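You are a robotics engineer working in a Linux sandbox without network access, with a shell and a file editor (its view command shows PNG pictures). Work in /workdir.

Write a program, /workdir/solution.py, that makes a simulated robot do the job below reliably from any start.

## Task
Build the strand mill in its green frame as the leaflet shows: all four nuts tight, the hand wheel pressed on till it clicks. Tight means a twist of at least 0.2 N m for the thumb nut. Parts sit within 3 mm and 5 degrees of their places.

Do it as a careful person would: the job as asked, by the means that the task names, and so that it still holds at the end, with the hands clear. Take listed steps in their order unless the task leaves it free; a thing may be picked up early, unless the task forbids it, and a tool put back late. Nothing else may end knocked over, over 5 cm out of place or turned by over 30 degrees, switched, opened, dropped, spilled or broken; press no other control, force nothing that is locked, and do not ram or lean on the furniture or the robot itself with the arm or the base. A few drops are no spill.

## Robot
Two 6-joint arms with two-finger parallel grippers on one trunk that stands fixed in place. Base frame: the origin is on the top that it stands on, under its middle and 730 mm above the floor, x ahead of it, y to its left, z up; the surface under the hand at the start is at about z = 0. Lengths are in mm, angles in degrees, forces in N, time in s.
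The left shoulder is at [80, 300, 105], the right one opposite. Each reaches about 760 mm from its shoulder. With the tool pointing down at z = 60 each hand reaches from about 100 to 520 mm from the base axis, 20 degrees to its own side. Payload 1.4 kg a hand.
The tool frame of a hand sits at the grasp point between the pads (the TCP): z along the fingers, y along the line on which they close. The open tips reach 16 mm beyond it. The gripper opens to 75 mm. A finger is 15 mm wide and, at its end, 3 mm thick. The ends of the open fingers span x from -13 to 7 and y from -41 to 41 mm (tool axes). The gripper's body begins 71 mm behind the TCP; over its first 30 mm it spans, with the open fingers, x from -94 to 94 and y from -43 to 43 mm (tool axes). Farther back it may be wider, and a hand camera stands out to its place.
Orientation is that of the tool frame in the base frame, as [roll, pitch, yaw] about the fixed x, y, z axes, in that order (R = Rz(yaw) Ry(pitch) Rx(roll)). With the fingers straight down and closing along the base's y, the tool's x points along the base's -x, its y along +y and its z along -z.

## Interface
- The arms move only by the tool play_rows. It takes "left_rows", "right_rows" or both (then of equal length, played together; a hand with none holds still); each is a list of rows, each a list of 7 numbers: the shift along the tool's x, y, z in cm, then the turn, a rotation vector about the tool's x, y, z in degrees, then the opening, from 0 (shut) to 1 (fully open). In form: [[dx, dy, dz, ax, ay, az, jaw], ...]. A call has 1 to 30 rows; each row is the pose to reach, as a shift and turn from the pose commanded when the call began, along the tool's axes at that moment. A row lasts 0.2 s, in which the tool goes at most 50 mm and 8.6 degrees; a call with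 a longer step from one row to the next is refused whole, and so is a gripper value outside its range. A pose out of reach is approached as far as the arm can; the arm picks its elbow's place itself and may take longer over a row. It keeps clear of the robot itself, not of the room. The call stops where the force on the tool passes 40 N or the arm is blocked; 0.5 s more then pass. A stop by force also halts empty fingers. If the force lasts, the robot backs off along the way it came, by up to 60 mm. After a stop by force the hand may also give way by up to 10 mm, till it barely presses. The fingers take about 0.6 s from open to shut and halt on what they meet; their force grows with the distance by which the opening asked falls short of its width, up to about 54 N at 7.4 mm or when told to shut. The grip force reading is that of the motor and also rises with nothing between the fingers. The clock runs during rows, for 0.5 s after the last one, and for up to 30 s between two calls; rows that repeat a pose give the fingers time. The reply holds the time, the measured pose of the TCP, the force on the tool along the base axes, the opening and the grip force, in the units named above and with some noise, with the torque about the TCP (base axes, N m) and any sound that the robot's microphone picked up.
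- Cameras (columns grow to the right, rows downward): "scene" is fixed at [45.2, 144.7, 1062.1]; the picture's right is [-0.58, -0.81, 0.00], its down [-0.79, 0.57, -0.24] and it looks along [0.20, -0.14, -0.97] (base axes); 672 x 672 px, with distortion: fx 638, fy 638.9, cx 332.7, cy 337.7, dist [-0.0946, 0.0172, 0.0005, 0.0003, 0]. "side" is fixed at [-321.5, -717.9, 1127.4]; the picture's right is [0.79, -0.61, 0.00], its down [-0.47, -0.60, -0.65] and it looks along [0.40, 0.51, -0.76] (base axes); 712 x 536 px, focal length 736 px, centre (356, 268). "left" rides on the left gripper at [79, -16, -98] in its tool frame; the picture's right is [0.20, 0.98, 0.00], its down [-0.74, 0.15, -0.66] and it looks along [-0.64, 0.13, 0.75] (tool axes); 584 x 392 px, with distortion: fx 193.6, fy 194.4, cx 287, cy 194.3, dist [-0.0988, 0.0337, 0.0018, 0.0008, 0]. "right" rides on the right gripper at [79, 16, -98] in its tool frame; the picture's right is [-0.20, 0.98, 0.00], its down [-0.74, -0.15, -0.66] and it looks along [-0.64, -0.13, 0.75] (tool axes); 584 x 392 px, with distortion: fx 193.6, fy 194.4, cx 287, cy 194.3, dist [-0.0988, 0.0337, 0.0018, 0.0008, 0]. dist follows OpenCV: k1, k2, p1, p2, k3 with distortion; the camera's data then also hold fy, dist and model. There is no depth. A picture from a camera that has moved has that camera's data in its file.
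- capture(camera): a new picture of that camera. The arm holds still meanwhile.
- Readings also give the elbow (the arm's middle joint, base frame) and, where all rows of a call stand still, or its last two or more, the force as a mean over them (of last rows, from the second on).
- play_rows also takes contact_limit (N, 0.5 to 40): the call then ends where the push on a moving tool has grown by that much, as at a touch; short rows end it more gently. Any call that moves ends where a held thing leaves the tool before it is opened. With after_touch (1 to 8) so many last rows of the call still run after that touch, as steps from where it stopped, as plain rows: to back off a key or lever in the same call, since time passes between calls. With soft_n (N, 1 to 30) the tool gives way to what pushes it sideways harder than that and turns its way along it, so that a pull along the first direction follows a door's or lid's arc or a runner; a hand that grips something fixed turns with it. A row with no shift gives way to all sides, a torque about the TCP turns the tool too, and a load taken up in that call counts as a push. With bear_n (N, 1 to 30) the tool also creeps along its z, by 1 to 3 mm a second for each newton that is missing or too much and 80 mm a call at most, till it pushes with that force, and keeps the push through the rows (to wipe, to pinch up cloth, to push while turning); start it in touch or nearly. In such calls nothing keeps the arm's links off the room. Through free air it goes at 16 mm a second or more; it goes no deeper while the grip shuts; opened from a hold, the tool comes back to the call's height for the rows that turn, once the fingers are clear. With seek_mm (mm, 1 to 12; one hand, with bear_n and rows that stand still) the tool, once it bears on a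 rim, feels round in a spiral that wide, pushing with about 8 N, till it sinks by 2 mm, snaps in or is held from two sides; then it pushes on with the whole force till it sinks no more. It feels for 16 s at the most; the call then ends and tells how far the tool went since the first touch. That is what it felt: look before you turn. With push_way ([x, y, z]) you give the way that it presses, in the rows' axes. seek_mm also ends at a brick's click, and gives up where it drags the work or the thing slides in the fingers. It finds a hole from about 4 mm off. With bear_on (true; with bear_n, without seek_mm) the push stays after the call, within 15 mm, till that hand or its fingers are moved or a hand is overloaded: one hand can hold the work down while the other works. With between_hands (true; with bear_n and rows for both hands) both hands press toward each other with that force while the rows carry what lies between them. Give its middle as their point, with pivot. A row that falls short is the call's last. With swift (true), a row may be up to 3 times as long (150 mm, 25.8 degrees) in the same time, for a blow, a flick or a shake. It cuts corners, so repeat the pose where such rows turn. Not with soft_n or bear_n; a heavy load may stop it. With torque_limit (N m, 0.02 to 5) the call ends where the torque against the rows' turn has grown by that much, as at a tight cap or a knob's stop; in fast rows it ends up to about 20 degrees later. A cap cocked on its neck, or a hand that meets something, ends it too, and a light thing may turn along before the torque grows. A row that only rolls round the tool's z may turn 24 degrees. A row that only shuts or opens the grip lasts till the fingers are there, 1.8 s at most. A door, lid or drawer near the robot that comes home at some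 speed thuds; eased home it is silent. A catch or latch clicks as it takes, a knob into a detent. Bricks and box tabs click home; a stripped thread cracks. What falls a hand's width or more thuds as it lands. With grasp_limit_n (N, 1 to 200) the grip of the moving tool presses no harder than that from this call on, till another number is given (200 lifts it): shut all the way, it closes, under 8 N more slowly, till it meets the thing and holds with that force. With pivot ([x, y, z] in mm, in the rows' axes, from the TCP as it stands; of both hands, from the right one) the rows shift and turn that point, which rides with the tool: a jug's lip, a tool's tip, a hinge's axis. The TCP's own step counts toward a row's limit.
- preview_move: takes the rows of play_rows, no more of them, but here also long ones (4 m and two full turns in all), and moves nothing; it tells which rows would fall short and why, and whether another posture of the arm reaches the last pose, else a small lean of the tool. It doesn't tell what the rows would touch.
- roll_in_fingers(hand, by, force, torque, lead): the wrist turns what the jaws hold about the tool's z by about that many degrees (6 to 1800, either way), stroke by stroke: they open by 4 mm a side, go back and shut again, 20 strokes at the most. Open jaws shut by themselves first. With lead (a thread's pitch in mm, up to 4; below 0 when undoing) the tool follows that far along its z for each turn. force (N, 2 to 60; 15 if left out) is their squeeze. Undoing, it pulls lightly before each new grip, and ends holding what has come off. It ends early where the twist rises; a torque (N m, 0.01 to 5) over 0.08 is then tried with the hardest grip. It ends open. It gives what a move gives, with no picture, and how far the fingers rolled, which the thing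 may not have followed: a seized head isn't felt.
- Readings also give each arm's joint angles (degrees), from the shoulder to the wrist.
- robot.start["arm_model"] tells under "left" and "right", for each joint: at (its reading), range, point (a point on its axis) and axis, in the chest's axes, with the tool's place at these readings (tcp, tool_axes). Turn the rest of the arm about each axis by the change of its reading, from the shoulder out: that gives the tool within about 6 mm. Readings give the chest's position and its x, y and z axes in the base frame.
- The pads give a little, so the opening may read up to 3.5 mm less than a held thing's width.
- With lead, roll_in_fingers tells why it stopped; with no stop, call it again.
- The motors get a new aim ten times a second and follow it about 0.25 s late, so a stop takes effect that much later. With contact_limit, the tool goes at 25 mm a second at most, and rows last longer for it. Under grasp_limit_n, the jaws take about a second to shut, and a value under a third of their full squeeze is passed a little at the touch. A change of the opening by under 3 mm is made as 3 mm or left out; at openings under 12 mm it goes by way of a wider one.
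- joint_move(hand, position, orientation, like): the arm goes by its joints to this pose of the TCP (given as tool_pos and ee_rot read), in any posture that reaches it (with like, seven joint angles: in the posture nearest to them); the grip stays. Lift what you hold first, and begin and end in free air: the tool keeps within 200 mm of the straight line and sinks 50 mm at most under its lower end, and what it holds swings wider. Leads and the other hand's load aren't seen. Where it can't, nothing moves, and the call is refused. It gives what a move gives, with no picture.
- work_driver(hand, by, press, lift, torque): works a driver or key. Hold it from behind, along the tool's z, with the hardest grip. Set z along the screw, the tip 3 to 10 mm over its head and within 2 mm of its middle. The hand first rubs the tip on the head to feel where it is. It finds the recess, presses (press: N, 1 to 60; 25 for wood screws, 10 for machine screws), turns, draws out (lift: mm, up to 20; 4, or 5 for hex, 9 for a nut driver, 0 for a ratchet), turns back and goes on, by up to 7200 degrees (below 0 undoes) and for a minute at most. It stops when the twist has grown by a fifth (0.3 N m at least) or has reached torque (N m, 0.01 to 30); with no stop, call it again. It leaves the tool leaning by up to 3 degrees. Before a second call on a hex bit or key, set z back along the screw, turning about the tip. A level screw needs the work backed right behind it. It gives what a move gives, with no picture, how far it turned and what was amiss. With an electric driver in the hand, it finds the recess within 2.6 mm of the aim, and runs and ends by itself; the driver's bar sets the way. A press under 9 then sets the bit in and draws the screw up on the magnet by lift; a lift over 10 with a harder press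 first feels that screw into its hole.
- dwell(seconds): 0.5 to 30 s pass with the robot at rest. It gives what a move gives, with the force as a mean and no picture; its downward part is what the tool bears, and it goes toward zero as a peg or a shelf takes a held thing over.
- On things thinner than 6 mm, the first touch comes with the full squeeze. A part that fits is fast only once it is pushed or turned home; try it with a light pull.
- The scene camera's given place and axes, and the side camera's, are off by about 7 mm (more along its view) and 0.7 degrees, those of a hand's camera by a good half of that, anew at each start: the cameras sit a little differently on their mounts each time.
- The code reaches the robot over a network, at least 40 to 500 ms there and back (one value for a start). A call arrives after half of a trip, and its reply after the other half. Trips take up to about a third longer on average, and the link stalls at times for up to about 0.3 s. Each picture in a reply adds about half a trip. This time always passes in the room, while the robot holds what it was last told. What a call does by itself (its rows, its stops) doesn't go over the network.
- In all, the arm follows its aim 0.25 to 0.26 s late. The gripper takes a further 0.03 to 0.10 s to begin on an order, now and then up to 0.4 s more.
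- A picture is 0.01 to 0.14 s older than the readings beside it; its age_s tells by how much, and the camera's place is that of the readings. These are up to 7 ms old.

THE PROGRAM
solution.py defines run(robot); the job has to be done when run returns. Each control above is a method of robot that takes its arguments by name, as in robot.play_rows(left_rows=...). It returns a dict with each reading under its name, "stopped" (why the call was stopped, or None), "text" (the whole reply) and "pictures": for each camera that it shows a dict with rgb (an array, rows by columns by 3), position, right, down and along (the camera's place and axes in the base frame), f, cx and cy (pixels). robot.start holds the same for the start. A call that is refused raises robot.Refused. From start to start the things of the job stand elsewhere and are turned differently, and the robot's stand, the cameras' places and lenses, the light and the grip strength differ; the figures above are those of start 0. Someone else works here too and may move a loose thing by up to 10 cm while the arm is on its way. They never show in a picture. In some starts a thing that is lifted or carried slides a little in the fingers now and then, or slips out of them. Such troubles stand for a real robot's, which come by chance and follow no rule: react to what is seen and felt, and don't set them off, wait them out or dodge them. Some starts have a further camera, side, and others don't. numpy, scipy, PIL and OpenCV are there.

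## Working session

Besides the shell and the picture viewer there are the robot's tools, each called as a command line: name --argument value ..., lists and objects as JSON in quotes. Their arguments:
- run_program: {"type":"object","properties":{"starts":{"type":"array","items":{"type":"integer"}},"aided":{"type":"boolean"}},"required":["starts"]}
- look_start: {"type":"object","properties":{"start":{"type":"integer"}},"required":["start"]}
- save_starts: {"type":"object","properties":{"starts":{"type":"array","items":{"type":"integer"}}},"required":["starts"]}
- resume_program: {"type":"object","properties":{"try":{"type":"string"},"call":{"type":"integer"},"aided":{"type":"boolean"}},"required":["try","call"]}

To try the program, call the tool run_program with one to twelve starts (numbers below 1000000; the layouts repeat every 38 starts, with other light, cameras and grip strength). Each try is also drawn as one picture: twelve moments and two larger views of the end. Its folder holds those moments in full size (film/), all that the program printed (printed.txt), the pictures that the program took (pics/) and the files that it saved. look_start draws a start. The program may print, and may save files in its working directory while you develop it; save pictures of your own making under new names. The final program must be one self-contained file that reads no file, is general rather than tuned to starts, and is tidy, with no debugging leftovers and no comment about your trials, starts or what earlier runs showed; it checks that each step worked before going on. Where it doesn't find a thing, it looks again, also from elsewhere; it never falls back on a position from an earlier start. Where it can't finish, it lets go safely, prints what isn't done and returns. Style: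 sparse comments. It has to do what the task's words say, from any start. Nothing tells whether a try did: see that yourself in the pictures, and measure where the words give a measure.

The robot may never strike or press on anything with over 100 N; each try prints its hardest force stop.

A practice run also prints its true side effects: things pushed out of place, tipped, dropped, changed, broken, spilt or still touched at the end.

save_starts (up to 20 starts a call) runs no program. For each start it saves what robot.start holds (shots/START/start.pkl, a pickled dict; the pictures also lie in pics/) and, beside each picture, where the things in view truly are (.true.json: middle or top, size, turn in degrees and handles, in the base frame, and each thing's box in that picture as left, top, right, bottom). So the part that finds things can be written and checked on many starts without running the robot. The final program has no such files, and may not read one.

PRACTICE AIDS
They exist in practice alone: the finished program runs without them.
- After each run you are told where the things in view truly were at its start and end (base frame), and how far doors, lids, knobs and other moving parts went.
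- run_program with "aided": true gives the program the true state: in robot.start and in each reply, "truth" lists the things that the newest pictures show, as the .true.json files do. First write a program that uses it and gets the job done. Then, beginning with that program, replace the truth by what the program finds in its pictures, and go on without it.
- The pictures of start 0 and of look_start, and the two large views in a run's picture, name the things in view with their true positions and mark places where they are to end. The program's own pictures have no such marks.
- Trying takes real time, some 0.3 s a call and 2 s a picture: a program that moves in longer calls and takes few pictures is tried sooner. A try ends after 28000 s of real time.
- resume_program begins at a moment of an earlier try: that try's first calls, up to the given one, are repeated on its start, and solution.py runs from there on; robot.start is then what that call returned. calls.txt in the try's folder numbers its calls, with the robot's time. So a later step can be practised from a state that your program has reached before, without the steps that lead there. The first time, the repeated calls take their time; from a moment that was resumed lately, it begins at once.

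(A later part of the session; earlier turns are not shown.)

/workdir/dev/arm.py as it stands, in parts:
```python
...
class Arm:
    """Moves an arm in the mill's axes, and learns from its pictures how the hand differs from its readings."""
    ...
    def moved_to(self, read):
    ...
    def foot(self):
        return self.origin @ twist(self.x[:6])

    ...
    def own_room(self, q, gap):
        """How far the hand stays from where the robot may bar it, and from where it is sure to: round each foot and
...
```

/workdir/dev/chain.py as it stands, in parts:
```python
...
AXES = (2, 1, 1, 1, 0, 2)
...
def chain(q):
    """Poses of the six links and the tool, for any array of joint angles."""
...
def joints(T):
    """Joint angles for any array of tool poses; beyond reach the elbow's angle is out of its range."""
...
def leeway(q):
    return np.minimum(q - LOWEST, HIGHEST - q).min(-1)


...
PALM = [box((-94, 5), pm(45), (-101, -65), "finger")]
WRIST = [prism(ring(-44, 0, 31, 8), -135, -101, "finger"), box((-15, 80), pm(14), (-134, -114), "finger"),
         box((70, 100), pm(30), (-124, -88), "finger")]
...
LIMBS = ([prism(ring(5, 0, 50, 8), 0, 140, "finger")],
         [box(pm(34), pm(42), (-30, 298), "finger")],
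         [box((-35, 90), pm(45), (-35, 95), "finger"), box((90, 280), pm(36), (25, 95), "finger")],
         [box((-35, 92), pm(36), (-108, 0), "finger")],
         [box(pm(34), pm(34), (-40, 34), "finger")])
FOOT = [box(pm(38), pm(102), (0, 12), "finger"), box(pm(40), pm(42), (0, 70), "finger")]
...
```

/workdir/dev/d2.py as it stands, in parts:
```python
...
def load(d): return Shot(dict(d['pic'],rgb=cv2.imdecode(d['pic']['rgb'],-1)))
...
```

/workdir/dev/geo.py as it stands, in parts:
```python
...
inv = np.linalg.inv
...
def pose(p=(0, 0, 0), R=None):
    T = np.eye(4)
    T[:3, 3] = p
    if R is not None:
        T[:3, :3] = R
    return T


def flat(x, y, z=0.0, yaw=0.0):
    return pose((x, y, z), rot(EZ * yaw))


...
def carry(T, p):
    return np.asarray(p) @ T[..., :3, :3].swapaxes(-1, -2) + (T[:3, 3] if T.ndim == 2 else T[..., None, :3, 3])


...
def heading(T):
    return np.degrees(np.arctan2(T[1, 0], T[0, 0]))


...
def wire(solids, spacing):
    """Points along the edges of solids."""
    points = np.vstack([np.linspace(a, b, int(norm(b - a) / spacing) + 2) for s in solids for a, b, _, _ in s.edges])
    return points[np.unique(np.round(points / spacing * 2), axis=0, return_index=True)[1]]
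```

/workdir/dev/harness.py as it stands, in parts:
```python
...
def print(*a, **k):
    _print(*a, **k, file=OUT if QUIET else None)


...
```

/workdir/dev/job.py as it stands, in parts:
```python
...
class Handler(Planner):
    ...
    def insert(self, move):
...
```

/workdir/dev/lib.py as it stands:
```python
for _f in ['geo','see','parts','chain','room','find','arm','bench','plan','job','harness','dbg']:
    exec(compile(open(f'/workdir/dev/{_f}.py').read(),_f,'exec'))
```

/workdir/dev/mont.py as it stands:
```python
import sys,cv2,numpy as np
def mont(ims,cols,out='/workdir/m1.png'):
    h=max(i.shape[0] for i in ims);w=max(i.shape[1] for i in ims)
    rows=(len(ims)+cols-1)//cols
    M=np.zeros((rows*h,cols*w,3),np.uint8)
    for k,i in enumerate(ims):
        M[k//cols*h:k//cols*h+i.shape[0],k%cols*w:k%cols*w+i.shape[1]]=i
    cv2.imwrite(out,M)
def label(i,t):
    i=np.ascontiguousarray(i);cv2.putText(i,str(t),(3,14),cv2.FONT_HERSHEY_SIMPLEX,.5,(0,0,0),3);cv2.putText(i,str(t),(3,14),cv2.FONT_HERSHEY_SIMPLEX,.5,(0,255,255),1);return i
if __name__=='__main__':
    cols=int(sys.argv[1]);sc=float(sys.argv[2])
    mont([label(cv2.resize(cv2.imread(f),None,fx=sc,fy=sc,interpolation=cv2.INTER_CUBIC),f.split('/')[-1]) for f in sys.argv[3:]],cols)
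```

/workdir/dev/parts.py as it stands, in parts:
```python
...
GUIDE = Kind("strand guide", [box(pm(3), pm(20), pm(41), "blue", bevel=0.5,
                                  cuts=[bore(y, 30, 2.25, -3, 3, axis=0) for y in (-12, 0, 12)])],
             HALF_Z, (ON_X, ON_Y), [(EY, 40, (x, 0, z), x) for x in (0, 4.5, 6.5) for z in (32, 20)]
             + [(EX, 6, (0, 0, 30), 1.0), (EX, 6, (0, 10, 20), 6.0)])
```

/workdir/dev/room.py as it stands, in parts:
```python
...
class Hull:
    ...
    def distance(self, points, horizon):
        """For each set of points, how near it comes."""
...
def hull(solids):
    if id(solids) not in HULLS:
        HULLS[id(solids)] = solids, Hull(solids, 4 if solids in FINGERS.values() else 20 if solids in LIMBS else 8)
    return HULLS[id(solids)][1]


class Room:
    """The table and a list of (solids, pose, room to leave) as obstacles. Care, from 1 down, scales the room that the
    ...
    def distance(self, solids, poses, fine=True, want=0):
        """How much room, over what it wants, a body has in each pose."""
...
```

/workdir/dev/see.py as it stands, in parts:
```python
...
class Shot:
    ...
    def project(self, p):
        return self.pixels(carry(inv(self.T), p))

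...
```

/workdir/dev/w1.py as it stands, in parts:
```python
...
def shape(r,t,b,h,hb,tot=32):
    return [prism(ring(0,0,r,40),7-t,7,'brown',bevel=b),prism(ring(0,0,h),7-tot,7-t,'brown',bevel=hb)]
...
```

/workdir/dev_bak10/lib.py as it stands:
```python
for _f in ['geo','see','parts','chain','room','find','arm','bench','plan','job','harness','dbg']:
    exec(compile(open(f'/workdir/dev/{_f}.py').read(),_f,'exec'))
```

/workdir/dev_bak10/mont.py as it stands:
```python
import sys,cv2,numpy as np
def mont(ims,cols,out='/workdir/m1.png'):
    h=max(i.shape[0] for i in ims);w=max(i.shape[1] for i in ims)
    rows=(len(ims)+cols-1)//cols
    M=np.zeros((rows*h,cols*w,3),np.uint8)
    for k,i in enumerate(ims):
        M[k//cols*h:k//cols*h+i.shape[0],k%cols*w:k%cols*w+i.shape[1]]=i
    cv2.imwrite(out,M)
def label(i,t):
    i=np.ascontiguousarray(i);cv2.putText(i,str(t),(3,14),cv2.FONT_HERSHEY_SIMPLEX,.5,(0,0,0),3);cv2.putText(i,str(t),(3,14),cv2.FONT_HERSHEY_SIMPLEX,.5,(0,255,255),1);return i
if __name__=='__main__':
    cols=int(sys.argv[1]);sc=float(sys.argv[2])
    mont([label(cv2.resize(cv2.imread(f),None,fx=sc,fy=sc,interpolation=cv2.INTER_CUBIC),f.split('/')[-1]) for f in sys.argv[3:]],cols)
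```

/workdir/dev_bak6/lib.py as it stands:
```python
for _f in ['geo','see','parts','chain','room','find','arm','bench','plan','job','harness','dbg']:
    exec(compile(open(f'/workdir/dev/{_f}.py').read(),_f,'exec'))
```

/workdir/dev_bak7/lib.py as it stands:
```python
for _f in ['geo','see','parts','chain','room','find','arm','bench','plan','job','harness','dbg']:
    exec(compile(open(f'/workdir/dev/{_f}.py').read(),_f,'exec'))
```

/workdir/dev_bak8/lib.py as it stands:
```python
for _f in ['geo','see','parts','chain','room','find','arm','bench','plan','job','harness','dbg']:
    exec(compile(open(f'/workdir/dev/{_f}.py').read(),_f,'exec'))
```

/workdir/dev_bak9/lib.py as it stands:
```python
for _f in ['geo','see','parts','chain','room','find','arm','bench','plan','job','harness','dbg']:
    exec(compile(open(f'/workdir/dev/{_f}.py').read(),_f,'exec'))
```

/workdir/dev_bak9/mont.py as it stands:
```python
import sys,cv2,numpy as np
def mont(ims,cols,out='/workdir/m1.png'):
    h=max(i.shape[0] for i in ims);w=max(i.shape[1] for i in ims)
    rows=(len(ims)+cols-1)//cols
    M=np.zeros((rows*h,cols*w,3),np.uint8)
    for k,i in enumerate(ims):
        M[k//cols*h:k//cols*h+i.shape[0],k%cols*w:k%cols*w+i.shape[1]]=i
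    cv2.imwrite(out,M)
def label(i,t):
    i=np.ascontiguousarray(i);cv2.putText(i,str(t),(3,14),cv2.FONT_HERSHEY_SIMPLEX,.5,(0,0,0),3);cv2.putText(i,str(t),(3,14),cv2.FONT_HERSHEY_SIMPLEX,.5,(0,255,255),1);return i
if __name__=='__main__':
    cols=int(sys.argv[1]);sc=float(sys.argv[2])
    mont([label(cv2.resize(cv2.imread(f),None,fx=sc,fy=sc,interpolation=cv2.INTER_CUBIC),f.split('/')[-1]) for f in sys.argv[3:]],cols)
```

```bash
cd /workdir/runs/050_start304/pics; python3 - <<'E'
import cv2,sys
sys.path.insert(0,'/workdir/dev')
from mont import *
ims=[]
for n in (1071,1074,1077,1083,1085,1094,1096,1098):
    im=cv2.imread(f'{n}_right.png')
    ims.append(label(cv2.resize(im,None,fx=.9,fy=.9,interpolation=cv2.INTER_CUBIC),n))
im=cv2.imread('1081_scene.png')[170:287,370:545]
ims.append(label(cv2.resize(im,None,fx=3,fy=3,interpolation=cv2.INTER_CUBIC),1081))
mont(ims,3)
E
cat /workdir/dev/find.py | sed -n 1,200p
```

```text
# ---------------------------------------------------------------- finding things that stand on the table

ASKEW = 14.0
SHEET_LEAN = pose(R=rot(EY * 28))
LEAFLET = [prism([(-6, 0), (195, 0), (195, 30), (150, 272), (136, 272)], -213, 213, "steel", axis=1)]


def placed(solids, T):
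    return [Solid(carry(T, s.points), s.paint, s.bevel, placed(s.cuts, T)) for s in solids]


class Holder:
    """A wooden holder with the parts that lie on it at first."""

    def __init__(self, solids, paint, height, parts, span):
        self.solids, self.paint, self.height, self.parts, self.span = solids, paint, height, parts, span
        self.full = solids + [s for kind, T in parts for s in placed(kind.solids, T)]


HOLDERS = (Holder(CRADLE, "red", 25, [(STEEL, pose((-32, 0, 25))), (RED, pose((32, 0, 25)))], 360),
           Holder(STAND, "blue", 55, [(GUIDE, pose((0, 0, 46)))], 180),
           Holder(RACK, "wood", 10, [(BAR, pose((0, y, 18))) for y in pm(29)], 180))


def blobs(shot, paint, z, least, most, allowed):
    """Middles, on the plane z, of patches of a paint that are between so many mm thick; the thickest first."""
    mask = ((shot.masks[paint] > 0.4) & ~shot.hidden).astype(np.uint8)
    mask = cv2.morphologyEx(mask, cv2.MORPH_CLOSE, np.ones((3, 3), np.uint8))
    depth = cv2.GaussianBlur(cv2.distanceTransform(mask, cv2.DIST_L2, 5), (0, 0), 1)
    rows, columns = np.nonzero((depth == cv2.dilate(depth, np.ones((7, 7)))) & (depth > 1.2))
    points = shot.on_plane(np.c_[columns, rows], z)
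    thick = depth[rows, columns] * carry(inv(shot.T), points)[:, 2] / shot.focal[0]
    out = []
    for k in np.argsort(-thick):
        if least < thick[k] < most and allowed(points[k]) and all(norm(points[k] - p) > 14 for p in out):
            out.append(points[k])
    return out


def table_doubt(T, mm=12, degrees=10, loose=1.0):
    """The twists of a thing that stands on the table, or that may be so much looser in its height and tilt."""
    upright = pose(R=T[:3, :3].T)
    return adjoint(upright) @ np.diag([mm, mm, min(2 * loose, 8), 0.5 * loose, 0.5 * loose, degrees])


def guesses(shot, solids, rest, point, yaws, reach, middle=(0, 0, 0)):
    """Level poses near the ray to a point, as (gain, share, pose), by how well they cover their paints."""
    view = inv(shot.T)
    point = shot.on_plane(shot.project(point), carry(rest, middle)[2])
    pixels = int(reach * shot.focal[0] / max(carry(view, point)[2], 40)) + 2
    for yaw in yaws:
        T = flat(*point[:2], 0, yaw) @ flat(-middle[0], -middle[1]) @ rest
        gain, share, moved = cover(shot, solids, view @ T, pixels)
        anchor = carry(T, middle)
        yield gain, share, shifted(T, shot.on_plane(shot.pixels(carry(moved, middle)), anchor[2]) - anchor)


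def settle_on(shot, solids, T, reaches, others=(), loose=1.0):
    """Fits a thing that stands level, or lies askew; the fit gets its pose and a merit."""
    fit = Fit(shot, [(solids, inv(shot.T) @ T)] + list(others), 0, table_doubt(T, loose=loose), reaches)
    fit.place, fit.askew = shot.T @ fit.T, loose == ASKEW
    if not fit.askew:
        spot = shot.on_plane(shot.pixels(fit.T[:3, 3]), T[2, 3])
        fit.place = pose(spot, rot(EZ * rotvec(fit.place @ inv(T))[2]) @ T[:3, :3])
    fit.share = cover(shot, solids, fit.T, 0)[1]
    fit.merit = fit.count * (1 - 0.12 / max(fit.score, 0.12)) * ramp(fit.share, 0, 0.15)
    return fit


def best_fit(shot, solids, rest, points, yaws, reach, tries=3, others=(), loose=1.0, middle=(0, 0, 0)):
    starts = []
    for _, share, T in sorted((g for p in points for g in guesses(shot, solids, rest, p, yaws, reach, middle)),
                              key=lambda g: -g[0]):
        if share > 0.05 and len(starts) < tries and all(
                norm(T[:3, 3] - S[:3, 3]) > 25 or 20 < norm(rotvec(T @ inv(S))) % 180 < 160 or yaws[-1] > 180
                and norm(rotvec(T @ inv(S))) > 20 for S in starts):
            starts.append(T)
    if solids is STEEL.solids:  # its bright stripe may pass for an edge
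        starts += [T @ pose(EX * x) for T in starts[:2] for x in pm(7)]
    near = starts and shot.focal[0] > 0.7 * norm(starts[0][:3, 3] - shot.T[:3, 3])
    reaches = (6, 4, 3, 2) if near or len(solids) > 2 else (3, 2, 2)
    fits = [settle_on(shot, solids, T, (8,) * (loose == ASKEW) + reaches, others, loose) for T in starts]
    return max(fits, key=lambda f: f.merit, default=None)


def leaflet_merit(shot, places):
    """The leaflet shows as three rows of four pictures with clear gutters; places are rows of x, y and heading."""
    marks = carry(SHEET_LEAN, [(0, y + dy, z + dz) for y in (-151, -50, 50, 151) for z in (36, 124, 212)
                               for dy, dz in ((0, 0), (-46, 5), (46, 5), (0, 45))])
    light = cv2.GaussianBlur(shot.rgb.mean(2), (0, 0), 1.5)
    paper = cv2.morphologyEx(light, cv2.MORPH_CLOSE, np.ones((51, 51), np.uint8))
    ink = cv2.GaussianBlur(np.clip(1 - light / (paper + 0.01), 0, 0.4), (0, 0), 2.5)
    out = []
    for part in np.array_split(places, len(places) // 2000 + 1):
        c, s = np.cos(np.radians(part[:, 2:])), np.sin(np.radians(part[:, 2:]))
        p = np.stack([part[:, :1] + c * marks[:, 0] - s * marks[:, 1], part[:, 1:2] + s * marks[:, 0] + c * marks[:, 1],
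                      marks[:, 2] + 0 * c], -1)
        uv = shot.project(p)
        column, row = np.clip(uv.round().astype(int), 0, shot.size - 1).transpose(2, 0, 1)
        seen = (shot.shows(uv) & ~shot.hidden[row, column]).reshape(len(p), 12, 4)
        dark = ink[row, column].reshape(len(p), 12, 4)
        gutter = (dark * seen)[..., 1:].sum(2) / np.maximum(seen[..., 1:].sum(2), 1)
        out.append((np.clip(dark[..., 0] - gutter - 0.08, -0.12, 0.12) * seen[..., 0] * (seen.sum(2) > 2)).sum(1))
    return np.concatenate(out)


def find_leaflet(shots):
    places = np.mgrid[70:330:12, -330:330:12, -28:29:7].reshape(3, -1).T.astype(float)
    places = places[np.argsort(-sum(leaflet_merit(shot, places) for shot in shots))[:20]]
    places = (places[:, None] + np.mgrid[-8:9:4, -8:9:4, -4:5:2].reshape(3, -1).T).reshape(-1, 3)
    merits = sum(leaflet_merit(shot, places) for shot in shots)
    x, y, yaw = places[merits.argmax()]
    return flat(x, y, 0, yaw), merits.max()


def find_holder(shot, holder, allowed):
    points = blobs(shot, holder.paint, holder.height, 2.5, 36, allowed)
    middle = next((s.middle for s in holder.full if s.paint == holder.paint and holder.paint != "wood"), np.zeros(3))
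    return best_fit(shot, holder.full, np.eye(4), points[:8], range(0, holder.span, 15), 35, middle=middle, loose=2)


# For each paint: the height and least and most thickness of its patches, and the paints that look like it.
PATCHES = {"brass": (13, 4, 22, ("wood", "brown")), "black": (12, 5, 22, ("steel",)),
           "brown": (25, 10, 36, ("wood", "brass")), "red": (15, 7, 22, ()), "blue": (5, 8, 28, ()),
           "steel": (8, 0, 0, PAINTS)}


def busy_spots(shot, z, allowed, count=14):
    """Places on the plane z with the most edges round them that nothing known accounts for."""
    busy = cv2.GaussianBlur(norm(shot.edges, axis=2) ** 3 * ~shot.hidden, (0, 0), 8)
    rows, columns = np.nonzero((busy == cv2.dilate(busy, np.ones((9, 9)))) & (busy > 0.04))
    out = []
    for point in shot.on_plane(np.c_[columns, rows], z)[np.argsort(-busy[rows, columns])]:
        if len(out) < count and allowed(point) and all(norm(point - p) > 30 for p in out):
            out.append(point)
    return out


def unchanged(shot, earlier):
    """Where two shots of a fixed camera both show the same, for some way round."""
    change = np.abs(cv2.GaussianBlur(shot.rgb - earlier.rgb, (0, 0), 1)).max(2) > 0.1
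    return cv2.dilate(np.uint8(change | shot.hidden | earlier.hidden), np.ones((13, 13), np.uint8)) == 0


def ribs(shot, T):
    """Evidence, for or against, of a groove in the upper face of a standing brass block, given in the camera."""
    eye, across = unit(inv(T)[:3, 3]), np.arange(-6.5, 7)
    points = np.array([(x, y, 13 * np.sign(eye[2])) for x in across for y in range(-4, 5, 2)])
    light = np.log(shot.colours(shot.pixels(carry(T, points)).reshape(-1, 5, 2)).mean((1, 2)) + 0.05)
    ripple = np.std(light - np.polyval(np.polyfit(across, light, 1), across))
    return np.clip(np.log(ripple / 0.058 + 0.01), -2, 2) * ramp(abs(eye[2]), 0.2, 0.5)


def weigh(shot, fit, kind, odds):
    fit.kind, fit.odds, fit.merit = kind, odds, fit.merit * odds
    if kind is BRASS and abs(fit.place[2, 2]) > 0.9:
        fit.merit *= np.exp(0.6 * min(0, ribs(shot, fit.T) * fit.place[2, 2]))
    return fit


def plausible(fit, astray):
    if fit.kind.paint == "steel":
        return fit.score > 0.17 and fit.share > 0.35
    return fit.score > {BRASS: 0.2, WHEEL: 0.35}.get(fit.kind, 0.42 if astray else 0.6) and fit.share > 0.12


def identify(shot, kinds, point, reach, things, tumbled=False, hunches=()):
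    """Fits of the part at a point among known things, the likeliest first."""
    fits, others = [], [(solids, inv(shot.T) @ T) for solids, T in things]
    room = Room([(solids, T, 0.0) for solids, T in things])
    nearest = min(hull(solids).distance(carry(inv(T), point)[None], 200) for solids, T in things)
    for kind in kinds:
        usual = 2 if kind is BRASS else 1
        ways = [(rest, 1.0, 1.0 if k < usual else 0.6 if kind is BAR else 0.85)
                for k, rest in enumerate(kind.rests) if tumbled or k < usual]
        if tumbled and nearest < kind.size + 5:
            ways += [(shifted(rest, EZ * 11), ASKEW, odds ** 3 * 0.85) for rest, _, odds in ways]
        for rest, loose, odds in ways:
            yaws = kind.yaws(rest, 15 if kind.size < 35 else 10)
            fit = best_fit(shot, kind.solids, rest, [point], yaws, reach, 4, others, loose)
            if fit:
                gap = room.distance(kind.solids, fit.place[None])[0]
                fits.append((kind, odds * (1 - 0.6 * tumbled * (ramp(gap, 3, 7) + ramp(gap, -1.5, -3))), fit))
        for T in (T for other, T in hunches if other is kind):
            if norm(np.cross(T[:3, 3] - shot.T[:3, 3], unit(point - shot.T[:3, 3]))) < reach + kind.size:
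                T = shot.T @ cover(shot, kind.solids, inv(shot.T) @ T, 8)[2]
                fits.append((kind, 0.95, settle_on(shot, kind.solids, T, (6, 4, 3, 2), others, ASKEW)))
    for kind, odds, fit in fits:
        weigh(shot, fit, kind, odds)
    return sorted((fit for _, _, fit in fits), key=lambda f: -f.merit)
```

View /workdir/m1.png

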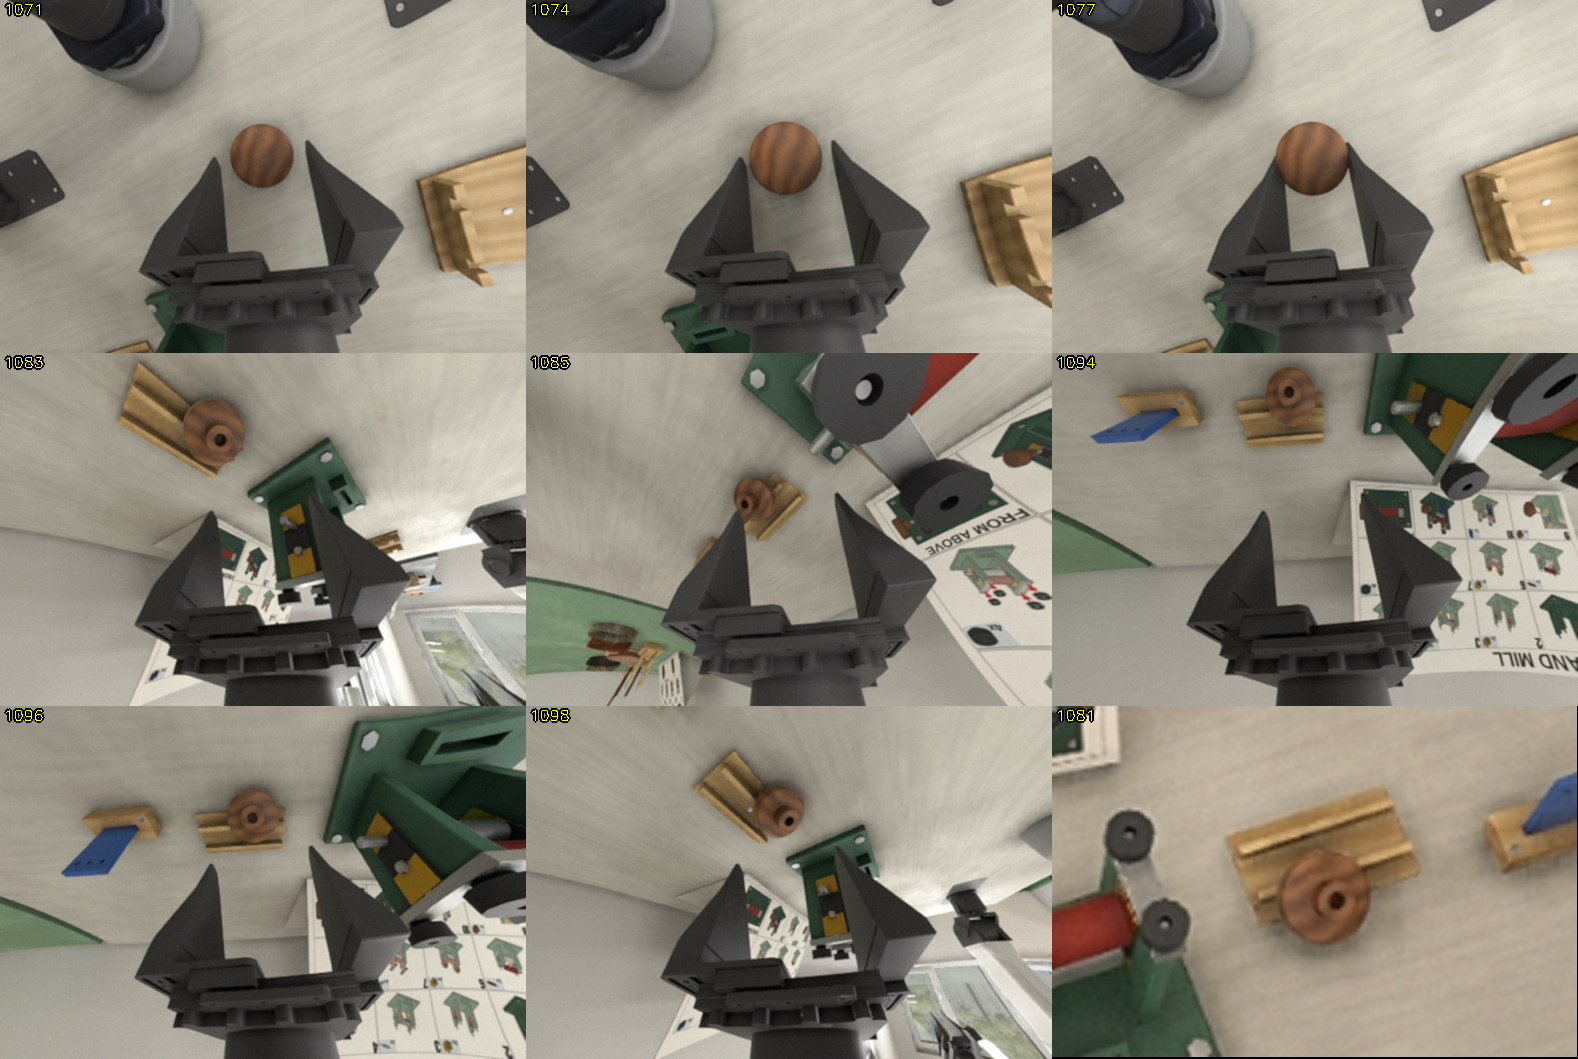

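```bash
cd /workdir/runs/050_start304/pics; ls | grep png | sort -n | awk -F_ '$1>900 && $1<1080' | tr '\n' ' '; python3 /workdir/dev/mont.py 4 0.68 986_right.png 989_right.png 992_right.png 996_right.png 1001_right.png 1004_right.png 1008_right.png 1013_right.png 1018_right.png 1051_right.png 1066_right.png 1068_right.png; grep -c capture ../calls.txt;  ls | grep -c png; cat 1077_right.json; cat /workdir/dev/x4.py
```

```text
903_right.png 914_right.png 986_right.png 989_right.png 992_right.png 996_right.png 1001_right.png 1004_right.png 1008_right.png 1013_right.png 1018_right.png 1051_right.png 1066_right.png 1068_right.png 1071_right.png 1074_right.png 1077_right.png 516
520
{"position": [130.6, 81.5, 185.2], "right": [0.4368, 0.8957, -0.0831], "down": [0.8854, -0.4117, 0.216], "along": [0.1592, -0.168, -0.9729], "f": 193.6, "cx": 287.0, "cy": 194.3, "fy": 194.4, "dist": [-0.0988, 0.0337, 0.0018, 0.0008, 0], "model": "radial", "age_s": 0.041}def things(job):
    return LOG[-1][3].get('truth') or []
def experiment(job):
    job.survey()
    rng=np.random.default_rng(int(abs(job.arms[0].origin[0,3])*100))
    WORD={BRASS:'brass',SPACER:'spacer',STEEL:'steel',RED:'red',BAR:'clamp',NUT:'nut',WHEEL:'wheel',GUIDE:'guide'}
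    job.use(None);job.from_above(62);mark(job,'ref')
    for k in (8,5,5,7,3,1,6,6,0,2):
        step=job.steps[k];kind=step[0].kind
        INJECT[:]=[int(rng.choice([2,3,5,7,9,11,14,17,21,26,32]))]
        before=[t['centre'] for l in LOG for t in l[3].get('truth') or [] if WORD[kind] in t['name']]
        try:
            move=job.with_grip(job.fetch(step),step)
            if move.seat: job.approach(move)
            else: job.travel(move.arm,shifted(move.T,EZ*LIFT)@inv(move.arm.grip))
            INJECT[:]=[0];move.arm.slide(shifted(move.arm.tool,EZ*10))
        except Trouble as e:
            print('trouble',e)
        INJECT.clear()
        arm=[a for a in job.arms if a.part]
        try:
            if not arm:
                for a in job.arms:
                    if abs(a.q-a.parked).max()>10:
                        a.set_jaw(min(75,a.gap+10));a.slide(shifted(a.tool,EZ*30))
                job.use(None);job.review(job.from_above(62));say('no drop',kind.name);continue
            arm=arm[0];job.parts.remove(arm.part);arm.part=None;KIT[kind]-=1
            at=arm.tool[:3,3];n0=job.robot.n
            arm.slide(shifted(arm.tool,EZ*30));arm.set_jaw(75)
            job.use(None);job.from_above(62);n1=job.robot.n
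            new=[t for t in things(job) if WORD[kind] in t['name']]
            M=arm.origin@inv(arm.base)
            fresh=[t for t in new if all(norm(np.subtract(t['centre'],b))>1.5 for b in before)]
            new=sorted(fresh or new,key=lambda t:norm(carry(M,t['centre'])[:2]-at[:2]))
            p=carry(M,new[0]['centre']) if new else np.r_[at[:2],10]
            ns=[n1];mark(job,'scene')
            for dist,skip in ((190,0),(190,10),(150,3)):
                if job.look_at(arm,p,dist,skip) is not None: ns.append(job.robot.n);mark(job,'view')
            job.mirages.append(p[:2])
            say('DROP',WORD[kind],'from',at.round(),'to',p.round(),new and (new[0]['tilt'],new[0]['foot_top_z']),ns)
            NOTES.append((-1,'drop',WORD[kind],new[:1],ns,(arm.name,at,p)))
        except Trouble as e:
            say('trouble',e)
    job.use(None)
```

View /workdir/m1.png

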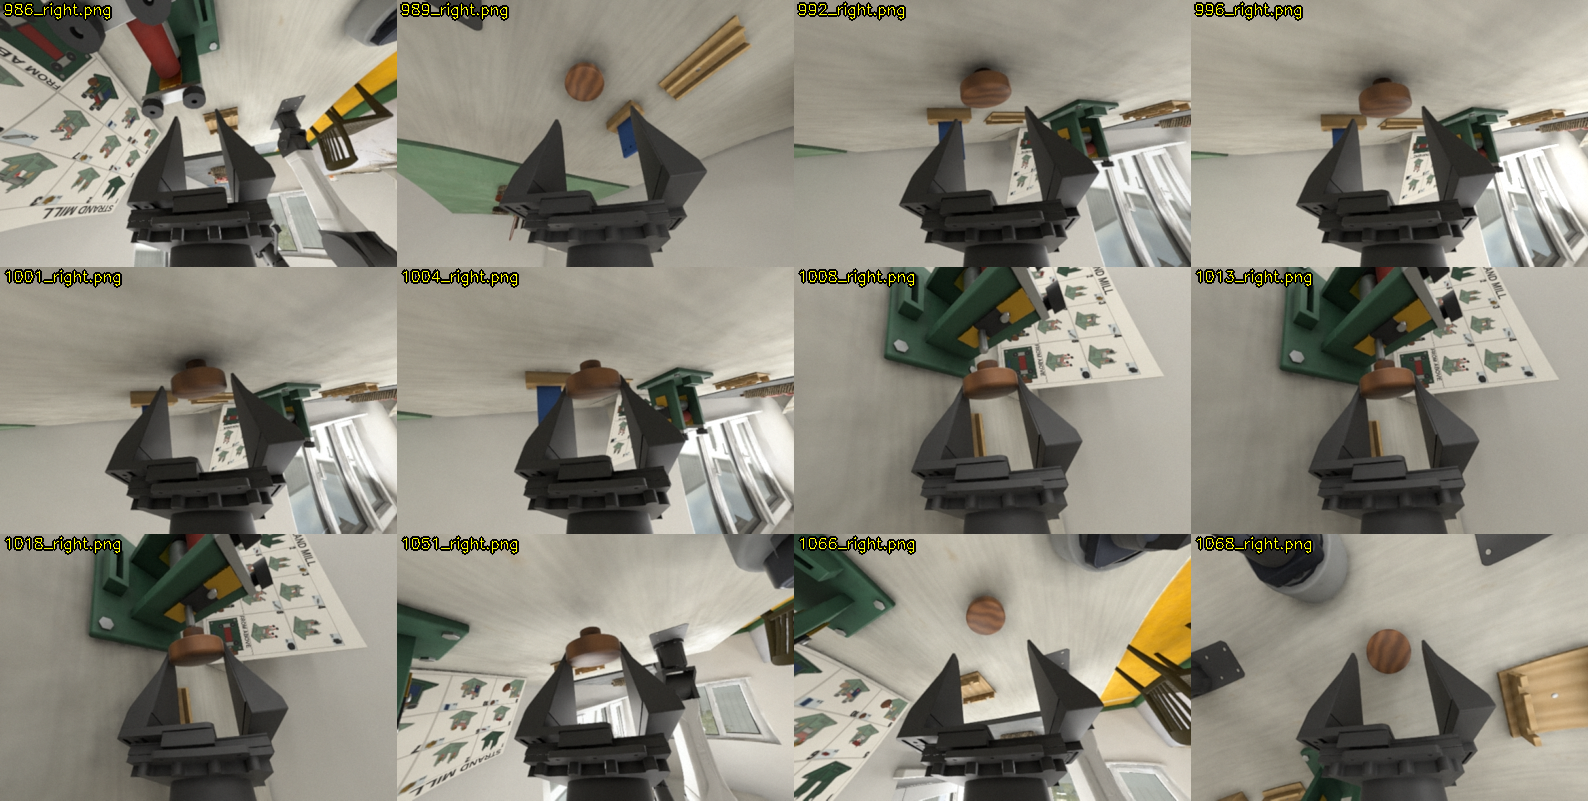

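```bash
cd /workdir/runs/050_start304; awk '$1>950 && $1<1003' calls.txt | awk '{printf "%s %.1f %s; ", $1,$2-p,substr($4,1,4); p=$2}'; echo; grep -n -A42 "^plan hand wheel" ../051_start304/out.txt | tail -44 | cut -c1-170
```

```text
951 1885.7 play; 952 0.3 capt; 953 1.9 play; 954 1.2 play; 955 1.3 play; 956 1.3 play; 957 1.3 play; 958 1.2 play; 959 1.3 play; 960 1.2 play; 961 1.2 play; 962 1.2 play; 963 1.3 play; 964 1.2 play; 965 1.2 play; 966 1.2 play; 967 1.5 play; 968 1.2 play; 969 1.4 play; 970 1.4 play; 971 1.2 play; 972 1.2 play; 973 1.6 play; 974 1.2 play; 975 1.2 play; 976 1.3 play; 977 1.3 play; 978 1.2 play; 979 1.4 play; 980 1.2 play; 981 1.6 play; 982 1.3 join; 983 6.3 play; 984 0.3 capt; 985 2.2 play; 986 1.3 play; 987 1.2 play; 988 1.3 play; 989 1.4 play; 990 1.2 play; 991 1.2 play; 992 1.2 play; 993 1.2 play; 994 1.2 play; 995 1.6 play; 996 1.2 play; 997 1.8 play; 998 2.1 play; 999 0.4 capt; 1000 4.4 play; 1001 0.3 capt; 1002 1.6 play; 
730-# 1084 done t=2084
731:plan hand wheel [-108.01 -292.56   24.5 ] right hand wheel 10 0.0
732-  locate hand wheel 0.63 a0.88 n131 s2.2 True 1087 [1.35 0.4  3.34] [-0.64 -0.35 -0.95 -0.11 -0.1   0.01]
733-  locate hand wheel 0.50 a0.86 n108 s0.8 True 1090 [ 0.06 -0.53  0.03] [-0.12  0.01 -0.13 -0.08  0.04  0.04]
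734-  locate hand wheel 0.34 a0.78 n83 s0.9 True 1094 [-0.54 -0.23 -0.16] [-0.14 -0.03 -0.1  -0.06  0.1   0.02]
735-  gap 52.0 54 54.4
736-  grip 0.41 n85 s1.2 1097 [-0.03 -0.04  0.46  0.1  -0.26 -0.07] free 0.42 n86 [-0.32 -0.06  1.03  0.16 -0.37 -0.12]
737-  frame right 0.73 n170 s2.0 True 1103 [ 0.46  0.15  0.92 -0.08  0.23 -0.07]
738-  grip 0.41 n83 s0.6 1103 [ 0.27  0.07 -0.32 -0.02 -0.08  0.  ] free 0.41 n84 [ 0.34  0.11 -0.5  -0.06 -0.15  0.02]
739-  hover 31 -> [-0.67  1.46  0.74  0.43  0.07  0.07]
740-  frame right 0.70 n154 s0.9 True 1108 [-0.11 -0.13  0.22 -0.07  0.02 -0.06]
741-  grip 0.35 n69 s0.5 1108 [ 0.2   0.   -0.39  0.03  0.06 -0.03] free 0.36 n70 [ 0.27  0.02 -0.53  0.06  0.08 -0.05]
742-  hover 20 -> [ 0.88  0.38 -0.28 -0.39 -0.08  0.08]
743-  press 16.0 lag [ 0.39  1.78 -0.05] force [ 0.5 -1.8 -0.3] 1109
744-  press 13.5 lag [0.64 0.62 0.17] force [ 1.3 -1.4 -1.4] 1110
745-  press 11.0 lag [0.49 0.75 0.1 ] force [ 1.6 -3.5 -1.5] 1111
746-  press 8.5 lag [-0.17  0.48  0.95] force [ 0.  -1.  -0.3] 1112
747-  press 6.0 lag [0.33 0.31 1.16] force [-0.2 -1.7  0.5] 1113
748-hand wheel right felt [ 0.18  0.   -1.02] 1113
749-  press 4.0 lag [0.6  1.81 0.13] force [ 1.1 -1.3 -0.2] 1114
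750-  press 2.0 lag [0.73 0.63 0.12] force [ 1.8 -1.7  0.2] 1115
751-  press 0.0 lag [ 0.36  1.15 -0.  ] force [-0.3 -1.7  2.1] 1116
752-  press -2.0 lag [-0.14  1.27  0.34] force [ 1.4 -1.9 -1.2] 1117
753-  press -4.0 lag [-0.05  1.98  0.53] force [ -1.6 -10.5   0.6] 1118
754-  press -6.0 lag [-0.18  3.2   0.67] force [ -7.8 -18.5   4.6] 1119
755-  push 3.0 [ -6.9 -13.7   4.2] [-0.07  0.03  0.  ] [ 0.1   2.69 -1.75] [] 1120
756-  push 5.5 [ -3.1 -17.2   3.6] [-0.01  0.02  0.04] [-0.29  2.99 -1.6 ] [] 1121
757-  push 8.0 [ -1.4 -19.2   0.2] [0.03 0.03 0.07] [-0.71  3.49 -1.39] [] 1122
758-  push 10.5 [ -0.7 -19.   -1.8] [ 0.   -0.04  0.04] [-0.54  3.73 -1.16] [] 1123
759->> !sound 1124 snap
760-  push 13.0 [ -4.2 -26.7   1.6] [-0.1   0.03  0.1 ] [-1.47  5.18 -1.02] ['snap'] 1124
761-wheel ['snap'] [ -4.2 -26.7   1.6] push 15.5 [-1.47  5.18 -1.02]
762-# 1127 done t=2143
763-plan strand guide [  -0.59 -319.25   46.  ] right strand guide 3 0.0
764-  holder 0.58 a0.87 n147 s1.2 True [ 0.99 -1.17  0.45]
765-  locate strand guide 0.88 a0.94 n122 s0.5 True 1129 [ 0.09  0.05 -0.03] [-0.   -0.01 -0.05 -0.05 -0.01  0.01]
766-# 1129 done t=2148
767-plan strand guide [   0.49 -320.37   46.  ] right strand guide 3 0.0
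768-  holder 0.45 a0.87 n133 s0.5 True [-0.63 -0.88 -0.01]
769-  locate strand guide 0.69 a0.91 n98 s0.1 True 1131 [-0.   -0.11  0.04] [ 0.01 -0.    0.   -0.01 -0.01  0.  ]
770-  holder 0.43 a0.84 n134 s0.7 True [-0.16 -0.57 -0.3 ]
771-  locate strand guide 0.61 a0.88 n93 s0.2 True 1133 [-0.02 -0.07  0.03] [ 0.01 -0.   -0.   -0.01 -0.01  0.  ]
772-  holder 0.38 a0.86 n134 s0.3 True [ 0.08  0.15 -0.02]
773-  locate strand guide 0.54 a0.87 n92 s0.2 True 1136 [ 0.02 -0.05  0.09] [-0.    0.   -0.    0.01  0.01 -0.  ]
```

```bash
cd /workdir; cat > solution.py <<'E'
def run(robot):
    print(robot.start["text"][:900])
    r = robot.capture(camera="right")
    for t in r.get("truth") or []:
        if "wheel" in t["name"] or "steel" in t["name"]:
            print(t)
E
```

```text
(no output)
```

resume_program --try "runs/050_start304" --call 979 --aided true

```text
start 304: the program ran to its end; ended at 1922 s after 1 calls; force stops 0; side effects: sm wheel is still touched; picture: runs/052_start304/film.png
truly, at the start (base frame, mm): brass bearing block middle [187.0, 70.0, 13.0], turned -85.0 degrees; black spacer block middle [121.0, 129.0, 16.0], turned -109.0 degrees; brass bearing block middle [382.0, 41.0, 13.0], turned -79.0 degrees; brass bearing block middle [121.0, 46.0, 13.0], turned 6.0 degrees; black spacer block middle [95.0, -152.0, 16.0], turned 145.0 degrees; brass bearing block middle [285.0, 135.0, 13.0], turned -94.0 degrees; steel roller middle [253.0, 234.0, 25.0], turned 0.0 degrees; red rubber roller middle [317.0, 245.0, 25.0], turned 0.0 degrees; clamp bar middle [365.0, -246.0, 18.0], turned -90.0 degrees; clamp bar middle [365.0, -304.0, 18.0], turned -90.0 degrees; blue strand guide middle [335.0, -410.0, 46.0], turned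 -90.0 degrees; thumb nut middle [493.0, -278.0, 8.0], turned 157.0 degrees; thumb nut middle [406.0, -181.0, 8.0], turned -20.0 degrees; thumb nut middle [241.0, 37.0, 8.0], turned 27.0 degrees; thumb nut middle [132.0, -243.0, 8.0], turned 78.0 degrees; wooden hand wheel middle [228.0, -381.0, 16.0], turned -35.0 degrees
truly, at the end (base frame, mm): brass bearing block middle [335.0, -45.0, 58.0], turned -90.0 degrees; black spacer block middle [335.0, -45.0, 87.0], turned 90.0 degrees; brass bearing block middle [335.0, -135.0, 115.0], turned -90.0 degrees; brass bearing block middle [335.0, -135.0, 58.0], turned -90.0 degrees; black spacer block middle [335.0, -135.0, 87.0], turned 90.0 degrees; brass bearing block middle [335.0, -45.0, 115.0], turned -91.0 degrees; steel roller middle [335.0, -99.0, 71.0], turned -178.0 degrees; red rubber roller middle [335.0, -91.0, 102.0], turned 0.0 degrees; clamp bar middle [336.0, -44.0, 132.0], turned -90.0 degrees; clamp bar middle [334.0, -135.0, 132.0], turned -90.0 degrees; blue strand guide middle [335.0, -410.0, 46.0], turned -90.0 degrees; thumb nut middle [309.0, -135.0, 144.0], turned 101.0 degrees; thumb nut middle [361.0, -45.0, 144.0], turned -156.0 degrees; thumb nut middle [361.0, -135.0, 144.0], turned -17.0 degrees; thumb nut middle [309.0, -45.0, 144.0], turned 120.0 degrees; wooden hand wheel middle [337.0, -178.0, 72.0], turned 171.0 degrees
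time_s: 1921.1
left_tool_pos: [220.7, 595.0, 357.7]
left_ee_rot: [-175.3, 50.8, -112.4]
left_ft_force: [0.1, -1.6, 0.9]
left_wrist_torque: [0.0, 0.01, -0.03]
left_finger_gap: 35.9
left_finger_force: 0.0
left_joint angles: [-62.0, -5.3, 0.0, 65.1, 69.3, 89.7, 3.5]
left_elbow: [58.0, 296.1, 367.9]
right_tool_pos: [331.3, -190.5, 72.8]
right_ee_rot: [109.8, -24.0, 136.6]
right_ft_force: [-23.9, -10.4, 22.9]
right_wrist_torque: [-3.75, 1.21, -2.59]
right_finger_gap: 51.9
right_finger_force: 53.5
right_joint angles: [-12.8, 1.3, 0.0, 160.6, -31.2, 28.4, 78.2]
right_elbow: [85.2, -305.9, 368.9]
right joints allow a turn about the tool's z of: [30.0, -200.0]
chest position: [0.1, -0.1, 105.0]
chest axes: [[1.0, 0.0, 0.0003], [0.0, 1.0, -0.0003], [-0.0003, 0.0003, 1.0]]
{'name': 'steel roller', 'centre': [335.0, -99.0, 71.0], 'size': [30.0, 30.0, 135.0], 'yaw': -178.0, 'tilt': 90, 'foot_top_z': [52.0, 90.0]}
{'name': 'wooden hand wheel', 'centre': [337.0, -178.0, 72.0], 'size': [54.0, 54.0, 32.0], 'yaw': 171.0, 'tilt': 92, 'foot_top_z': [41.0, 102.0]}
```

```bash
cd /workdir/runs/052_start304; ls film pics; python3 - <<'E'
import pickle,glob
f=glob.glob('/workdir/shots/*/start.pkl')[0]
s=pickle.load(open(f,'rb'));m=s['arm_model']['right']
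print(m['at'],m['range'])
E
```

```text
film:
00_0s.png
01_57s.png
02_114s.png
03_184s.png
04_289s.png
05_446s.png
06_685s.png
07_845s.png
08_1046s.png
09_1291s.png
10_1589s.png
11_1922s.png

pics:
1048_right.json
1048_right.png
[0.25, 4.4, 0.0, 98.9, 77.14, 89.81, 0.5] [[-148.0, 173.0], [-88.0, 118.0], [0.0, 0.0], [2.0, 175.0], [-88.0, 88.0], [2.0, 178.0], [-118.0, 118.0]]
```

View /workdir/runs/052_start304/film.png

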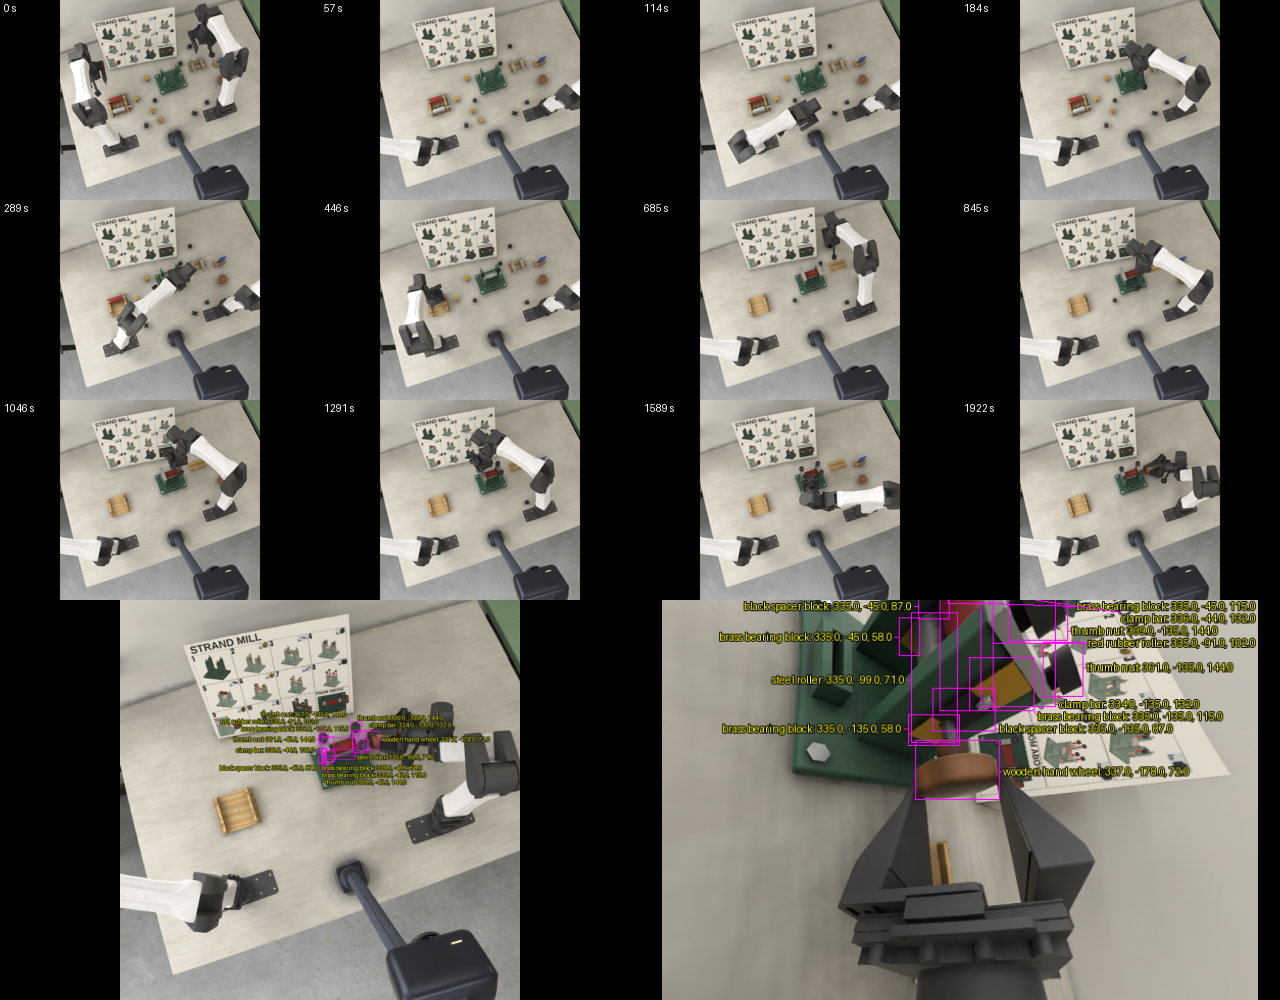

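```bash
cd /workdir/dev; cat > u3.py <<'E'
exec(open('/workdir/dev/lib.py').read())
Arm.allows=lambda *a:True
R=Run(51,304);job=R.job(1084)
arm=job.arms[1]
read=pose((331.3,-190.5,72.8),Rotation.from_euler('xyz',[109.8,-24,136.6],degrees=True).as_matrix())
arm.moved_to(read);q=arm.q;print('q',q,'leeway',leeway(q))
F=np.array([-23.9,-10.4,22.9]);M=np.array([-3.75,1.21,-2.59])
links=arm.base@chain(q)
for j,ax in enumerate(AXES):
    a=links[j][:3,ax];print(j,'%.2f'%(a@(M+np.cross(links[6][:3,3]-links[j][:3,3],F)/1000)),links[j][:3,3])
print('own',arm.own_room(q,52))
tool=arm.tool;print(tool)
L=arm.foot@chain(joints(inv(arm.foot)@tool))
bodies={'palm':(PALM,tool),'wrist':(WRIST,tool),'l3':(LIMBS[3],L[3]),'l4':(LIMBS[4],L[4]),'l2':(LIMBS[2],L[2])}
obs={'l0':(LIMBS[0],L[0]),'l1':(LIMBS[1],L[1]),'foot':(FOOT,flat(*arm.foot[:2,3],0,heading(arm.foot))),'l2':(LIMBS[2],L[2])}
for h,T in job.holders.items(): obs[h.paint]=(h.solids,T)
for p in job.parts:
    if p.kind is GUIDE: obs['guide']=(GUIDE.solids,p.T)
for n,(s,T) in bodies.items():
    print(n,{m:round(float(Room([(o,To,0.)],-100).distance(s,T[None])[0])) for m,(o,To) in obs.items()}, 'z',carry(T,hull(s).corners)[:,2].min().round())
for n in (1113,1119,1124):
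    r=R.log[n][2];print(r['right_joint angles'],r['right_tool_pos'],r['right_ee_rot'],r['right_ft_force'],r['right_wrist_torque'])
E
python3 u3.py
```

```text
q [ -12.76    1.25   70.69 -121.34   61.61  -78.3 ] leeway 14.307592593364774
0 -2.79 [  60.1 -300.1    0. ]
1 -4.02 [  79.61 -304.52  105.  ]
2 1.66 [  85.22 -305.79  368.94]
3 0.20 [ 214.85 -335.14  154.53]
4 -0.01 [ 269.65 -347.55  106.37]
5 -0.03 [ 269.65 -347.55  106.37]
own [np.float64(75.1607586461968), np.float64(75.1607586461968)]
[[  -0.67    0.51    0.54   -2.89]
 [   0.62   -0.02    0.79 -103.25]
 [   0.41    0.86   -0.3    71.23]
 [   0.      0.      0.      1.  ]]
palm {'l0': 24, 'l1': 24, 'foot': 24, 'l2': 24, 'red': 24, 'blue': 24, 'wood': 6, 'guide': 24} z 14.0
wrist {'l0': 24, 'l1': 24, 'foot': 24, 'l2': 11, 'red': 24, 'blue': 24, 'wood': 24, 'guide': 24} z 56.0
l3 {'l0': 24, 'l1': 24, 'foot': 24, 'l2': -4, 'red': 24, 'blue': 24, 'wood': 24, 'guide': 22} z 55.0
l4 {'l0': 24, 'l1': 24, 'foot': 24, 'l2': -10, 'red': 24, 'blue': 24, 'wood': 24, 'guide': 21} z 46.0
l2 {'l0': 24, 'l1': -31, 'foot': 24, 'l2': 0, 'red': 24, 'blue': 24, 'wood': 24, 'guide': 24} z 109.0
[-12.9, -0.1, 0.0, 160.4, -28.6, 28.4, 76.0] [329.2, -190.5, 74.1] [110.0, -22.8, 137.1] [-0.2, -1.7, 0.5] [0.03, 0.01, -0.04]
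[-10.4, 0.4, 0.0, 161.9, -34.2, 30.2, 80.0] [329.4, -181.3, 74.0] [109.6, -22.8, 137.1] [-7.8, -18.5, 4.6] [-0.04, 0.04, 0.08]
[-9.8, -0.4, 0.0, 162.4, -34.7, 30.7, 80.3] [327.6, -178.9, 74.9] [109.5, -22.4, 137.2] [-4.2, -26.7, 1.6] [-0.1, 0.03, 0.1]
```

```bash
cd /workdir/dev; cat >> u3.py <<'E'
im=cv2.imread('/workdir/runs/052_start304/film/11_1922s.png');print(im.shape)
shot=job.overhead;sc=4
k=im.shape[0]/shot.size[1]
big=cv2.resize(im,None,fx=sc/k,fy=sc/k,interpolation=cv2.INTER_CUBIC)
big=(255*(big/255.)**0.6).astype('uint8');raw=big.copy()
for n,(s,T) in {**bodies,'g':obs['guide']}.items():
    for p in shot.project(carry(T,wire(s,2))):
        cv2.circle(big,tuple(int(v) for v in (p+.5)*sc),1,{'l3':(0,0,255),'l4':(0,255,0),'g':(255,0,0)}.get(n,(0,255,255)),-1)
x,y=(shot.project(L[4][:3,3])*sc).astype(int)
mont([raw[y-330:y+330,x-400:x+380],big[y-330:y+330,x-400:x+380]],2)
E
python3 u3.py | tail -1
```

```text
(400, 640, 3)
```

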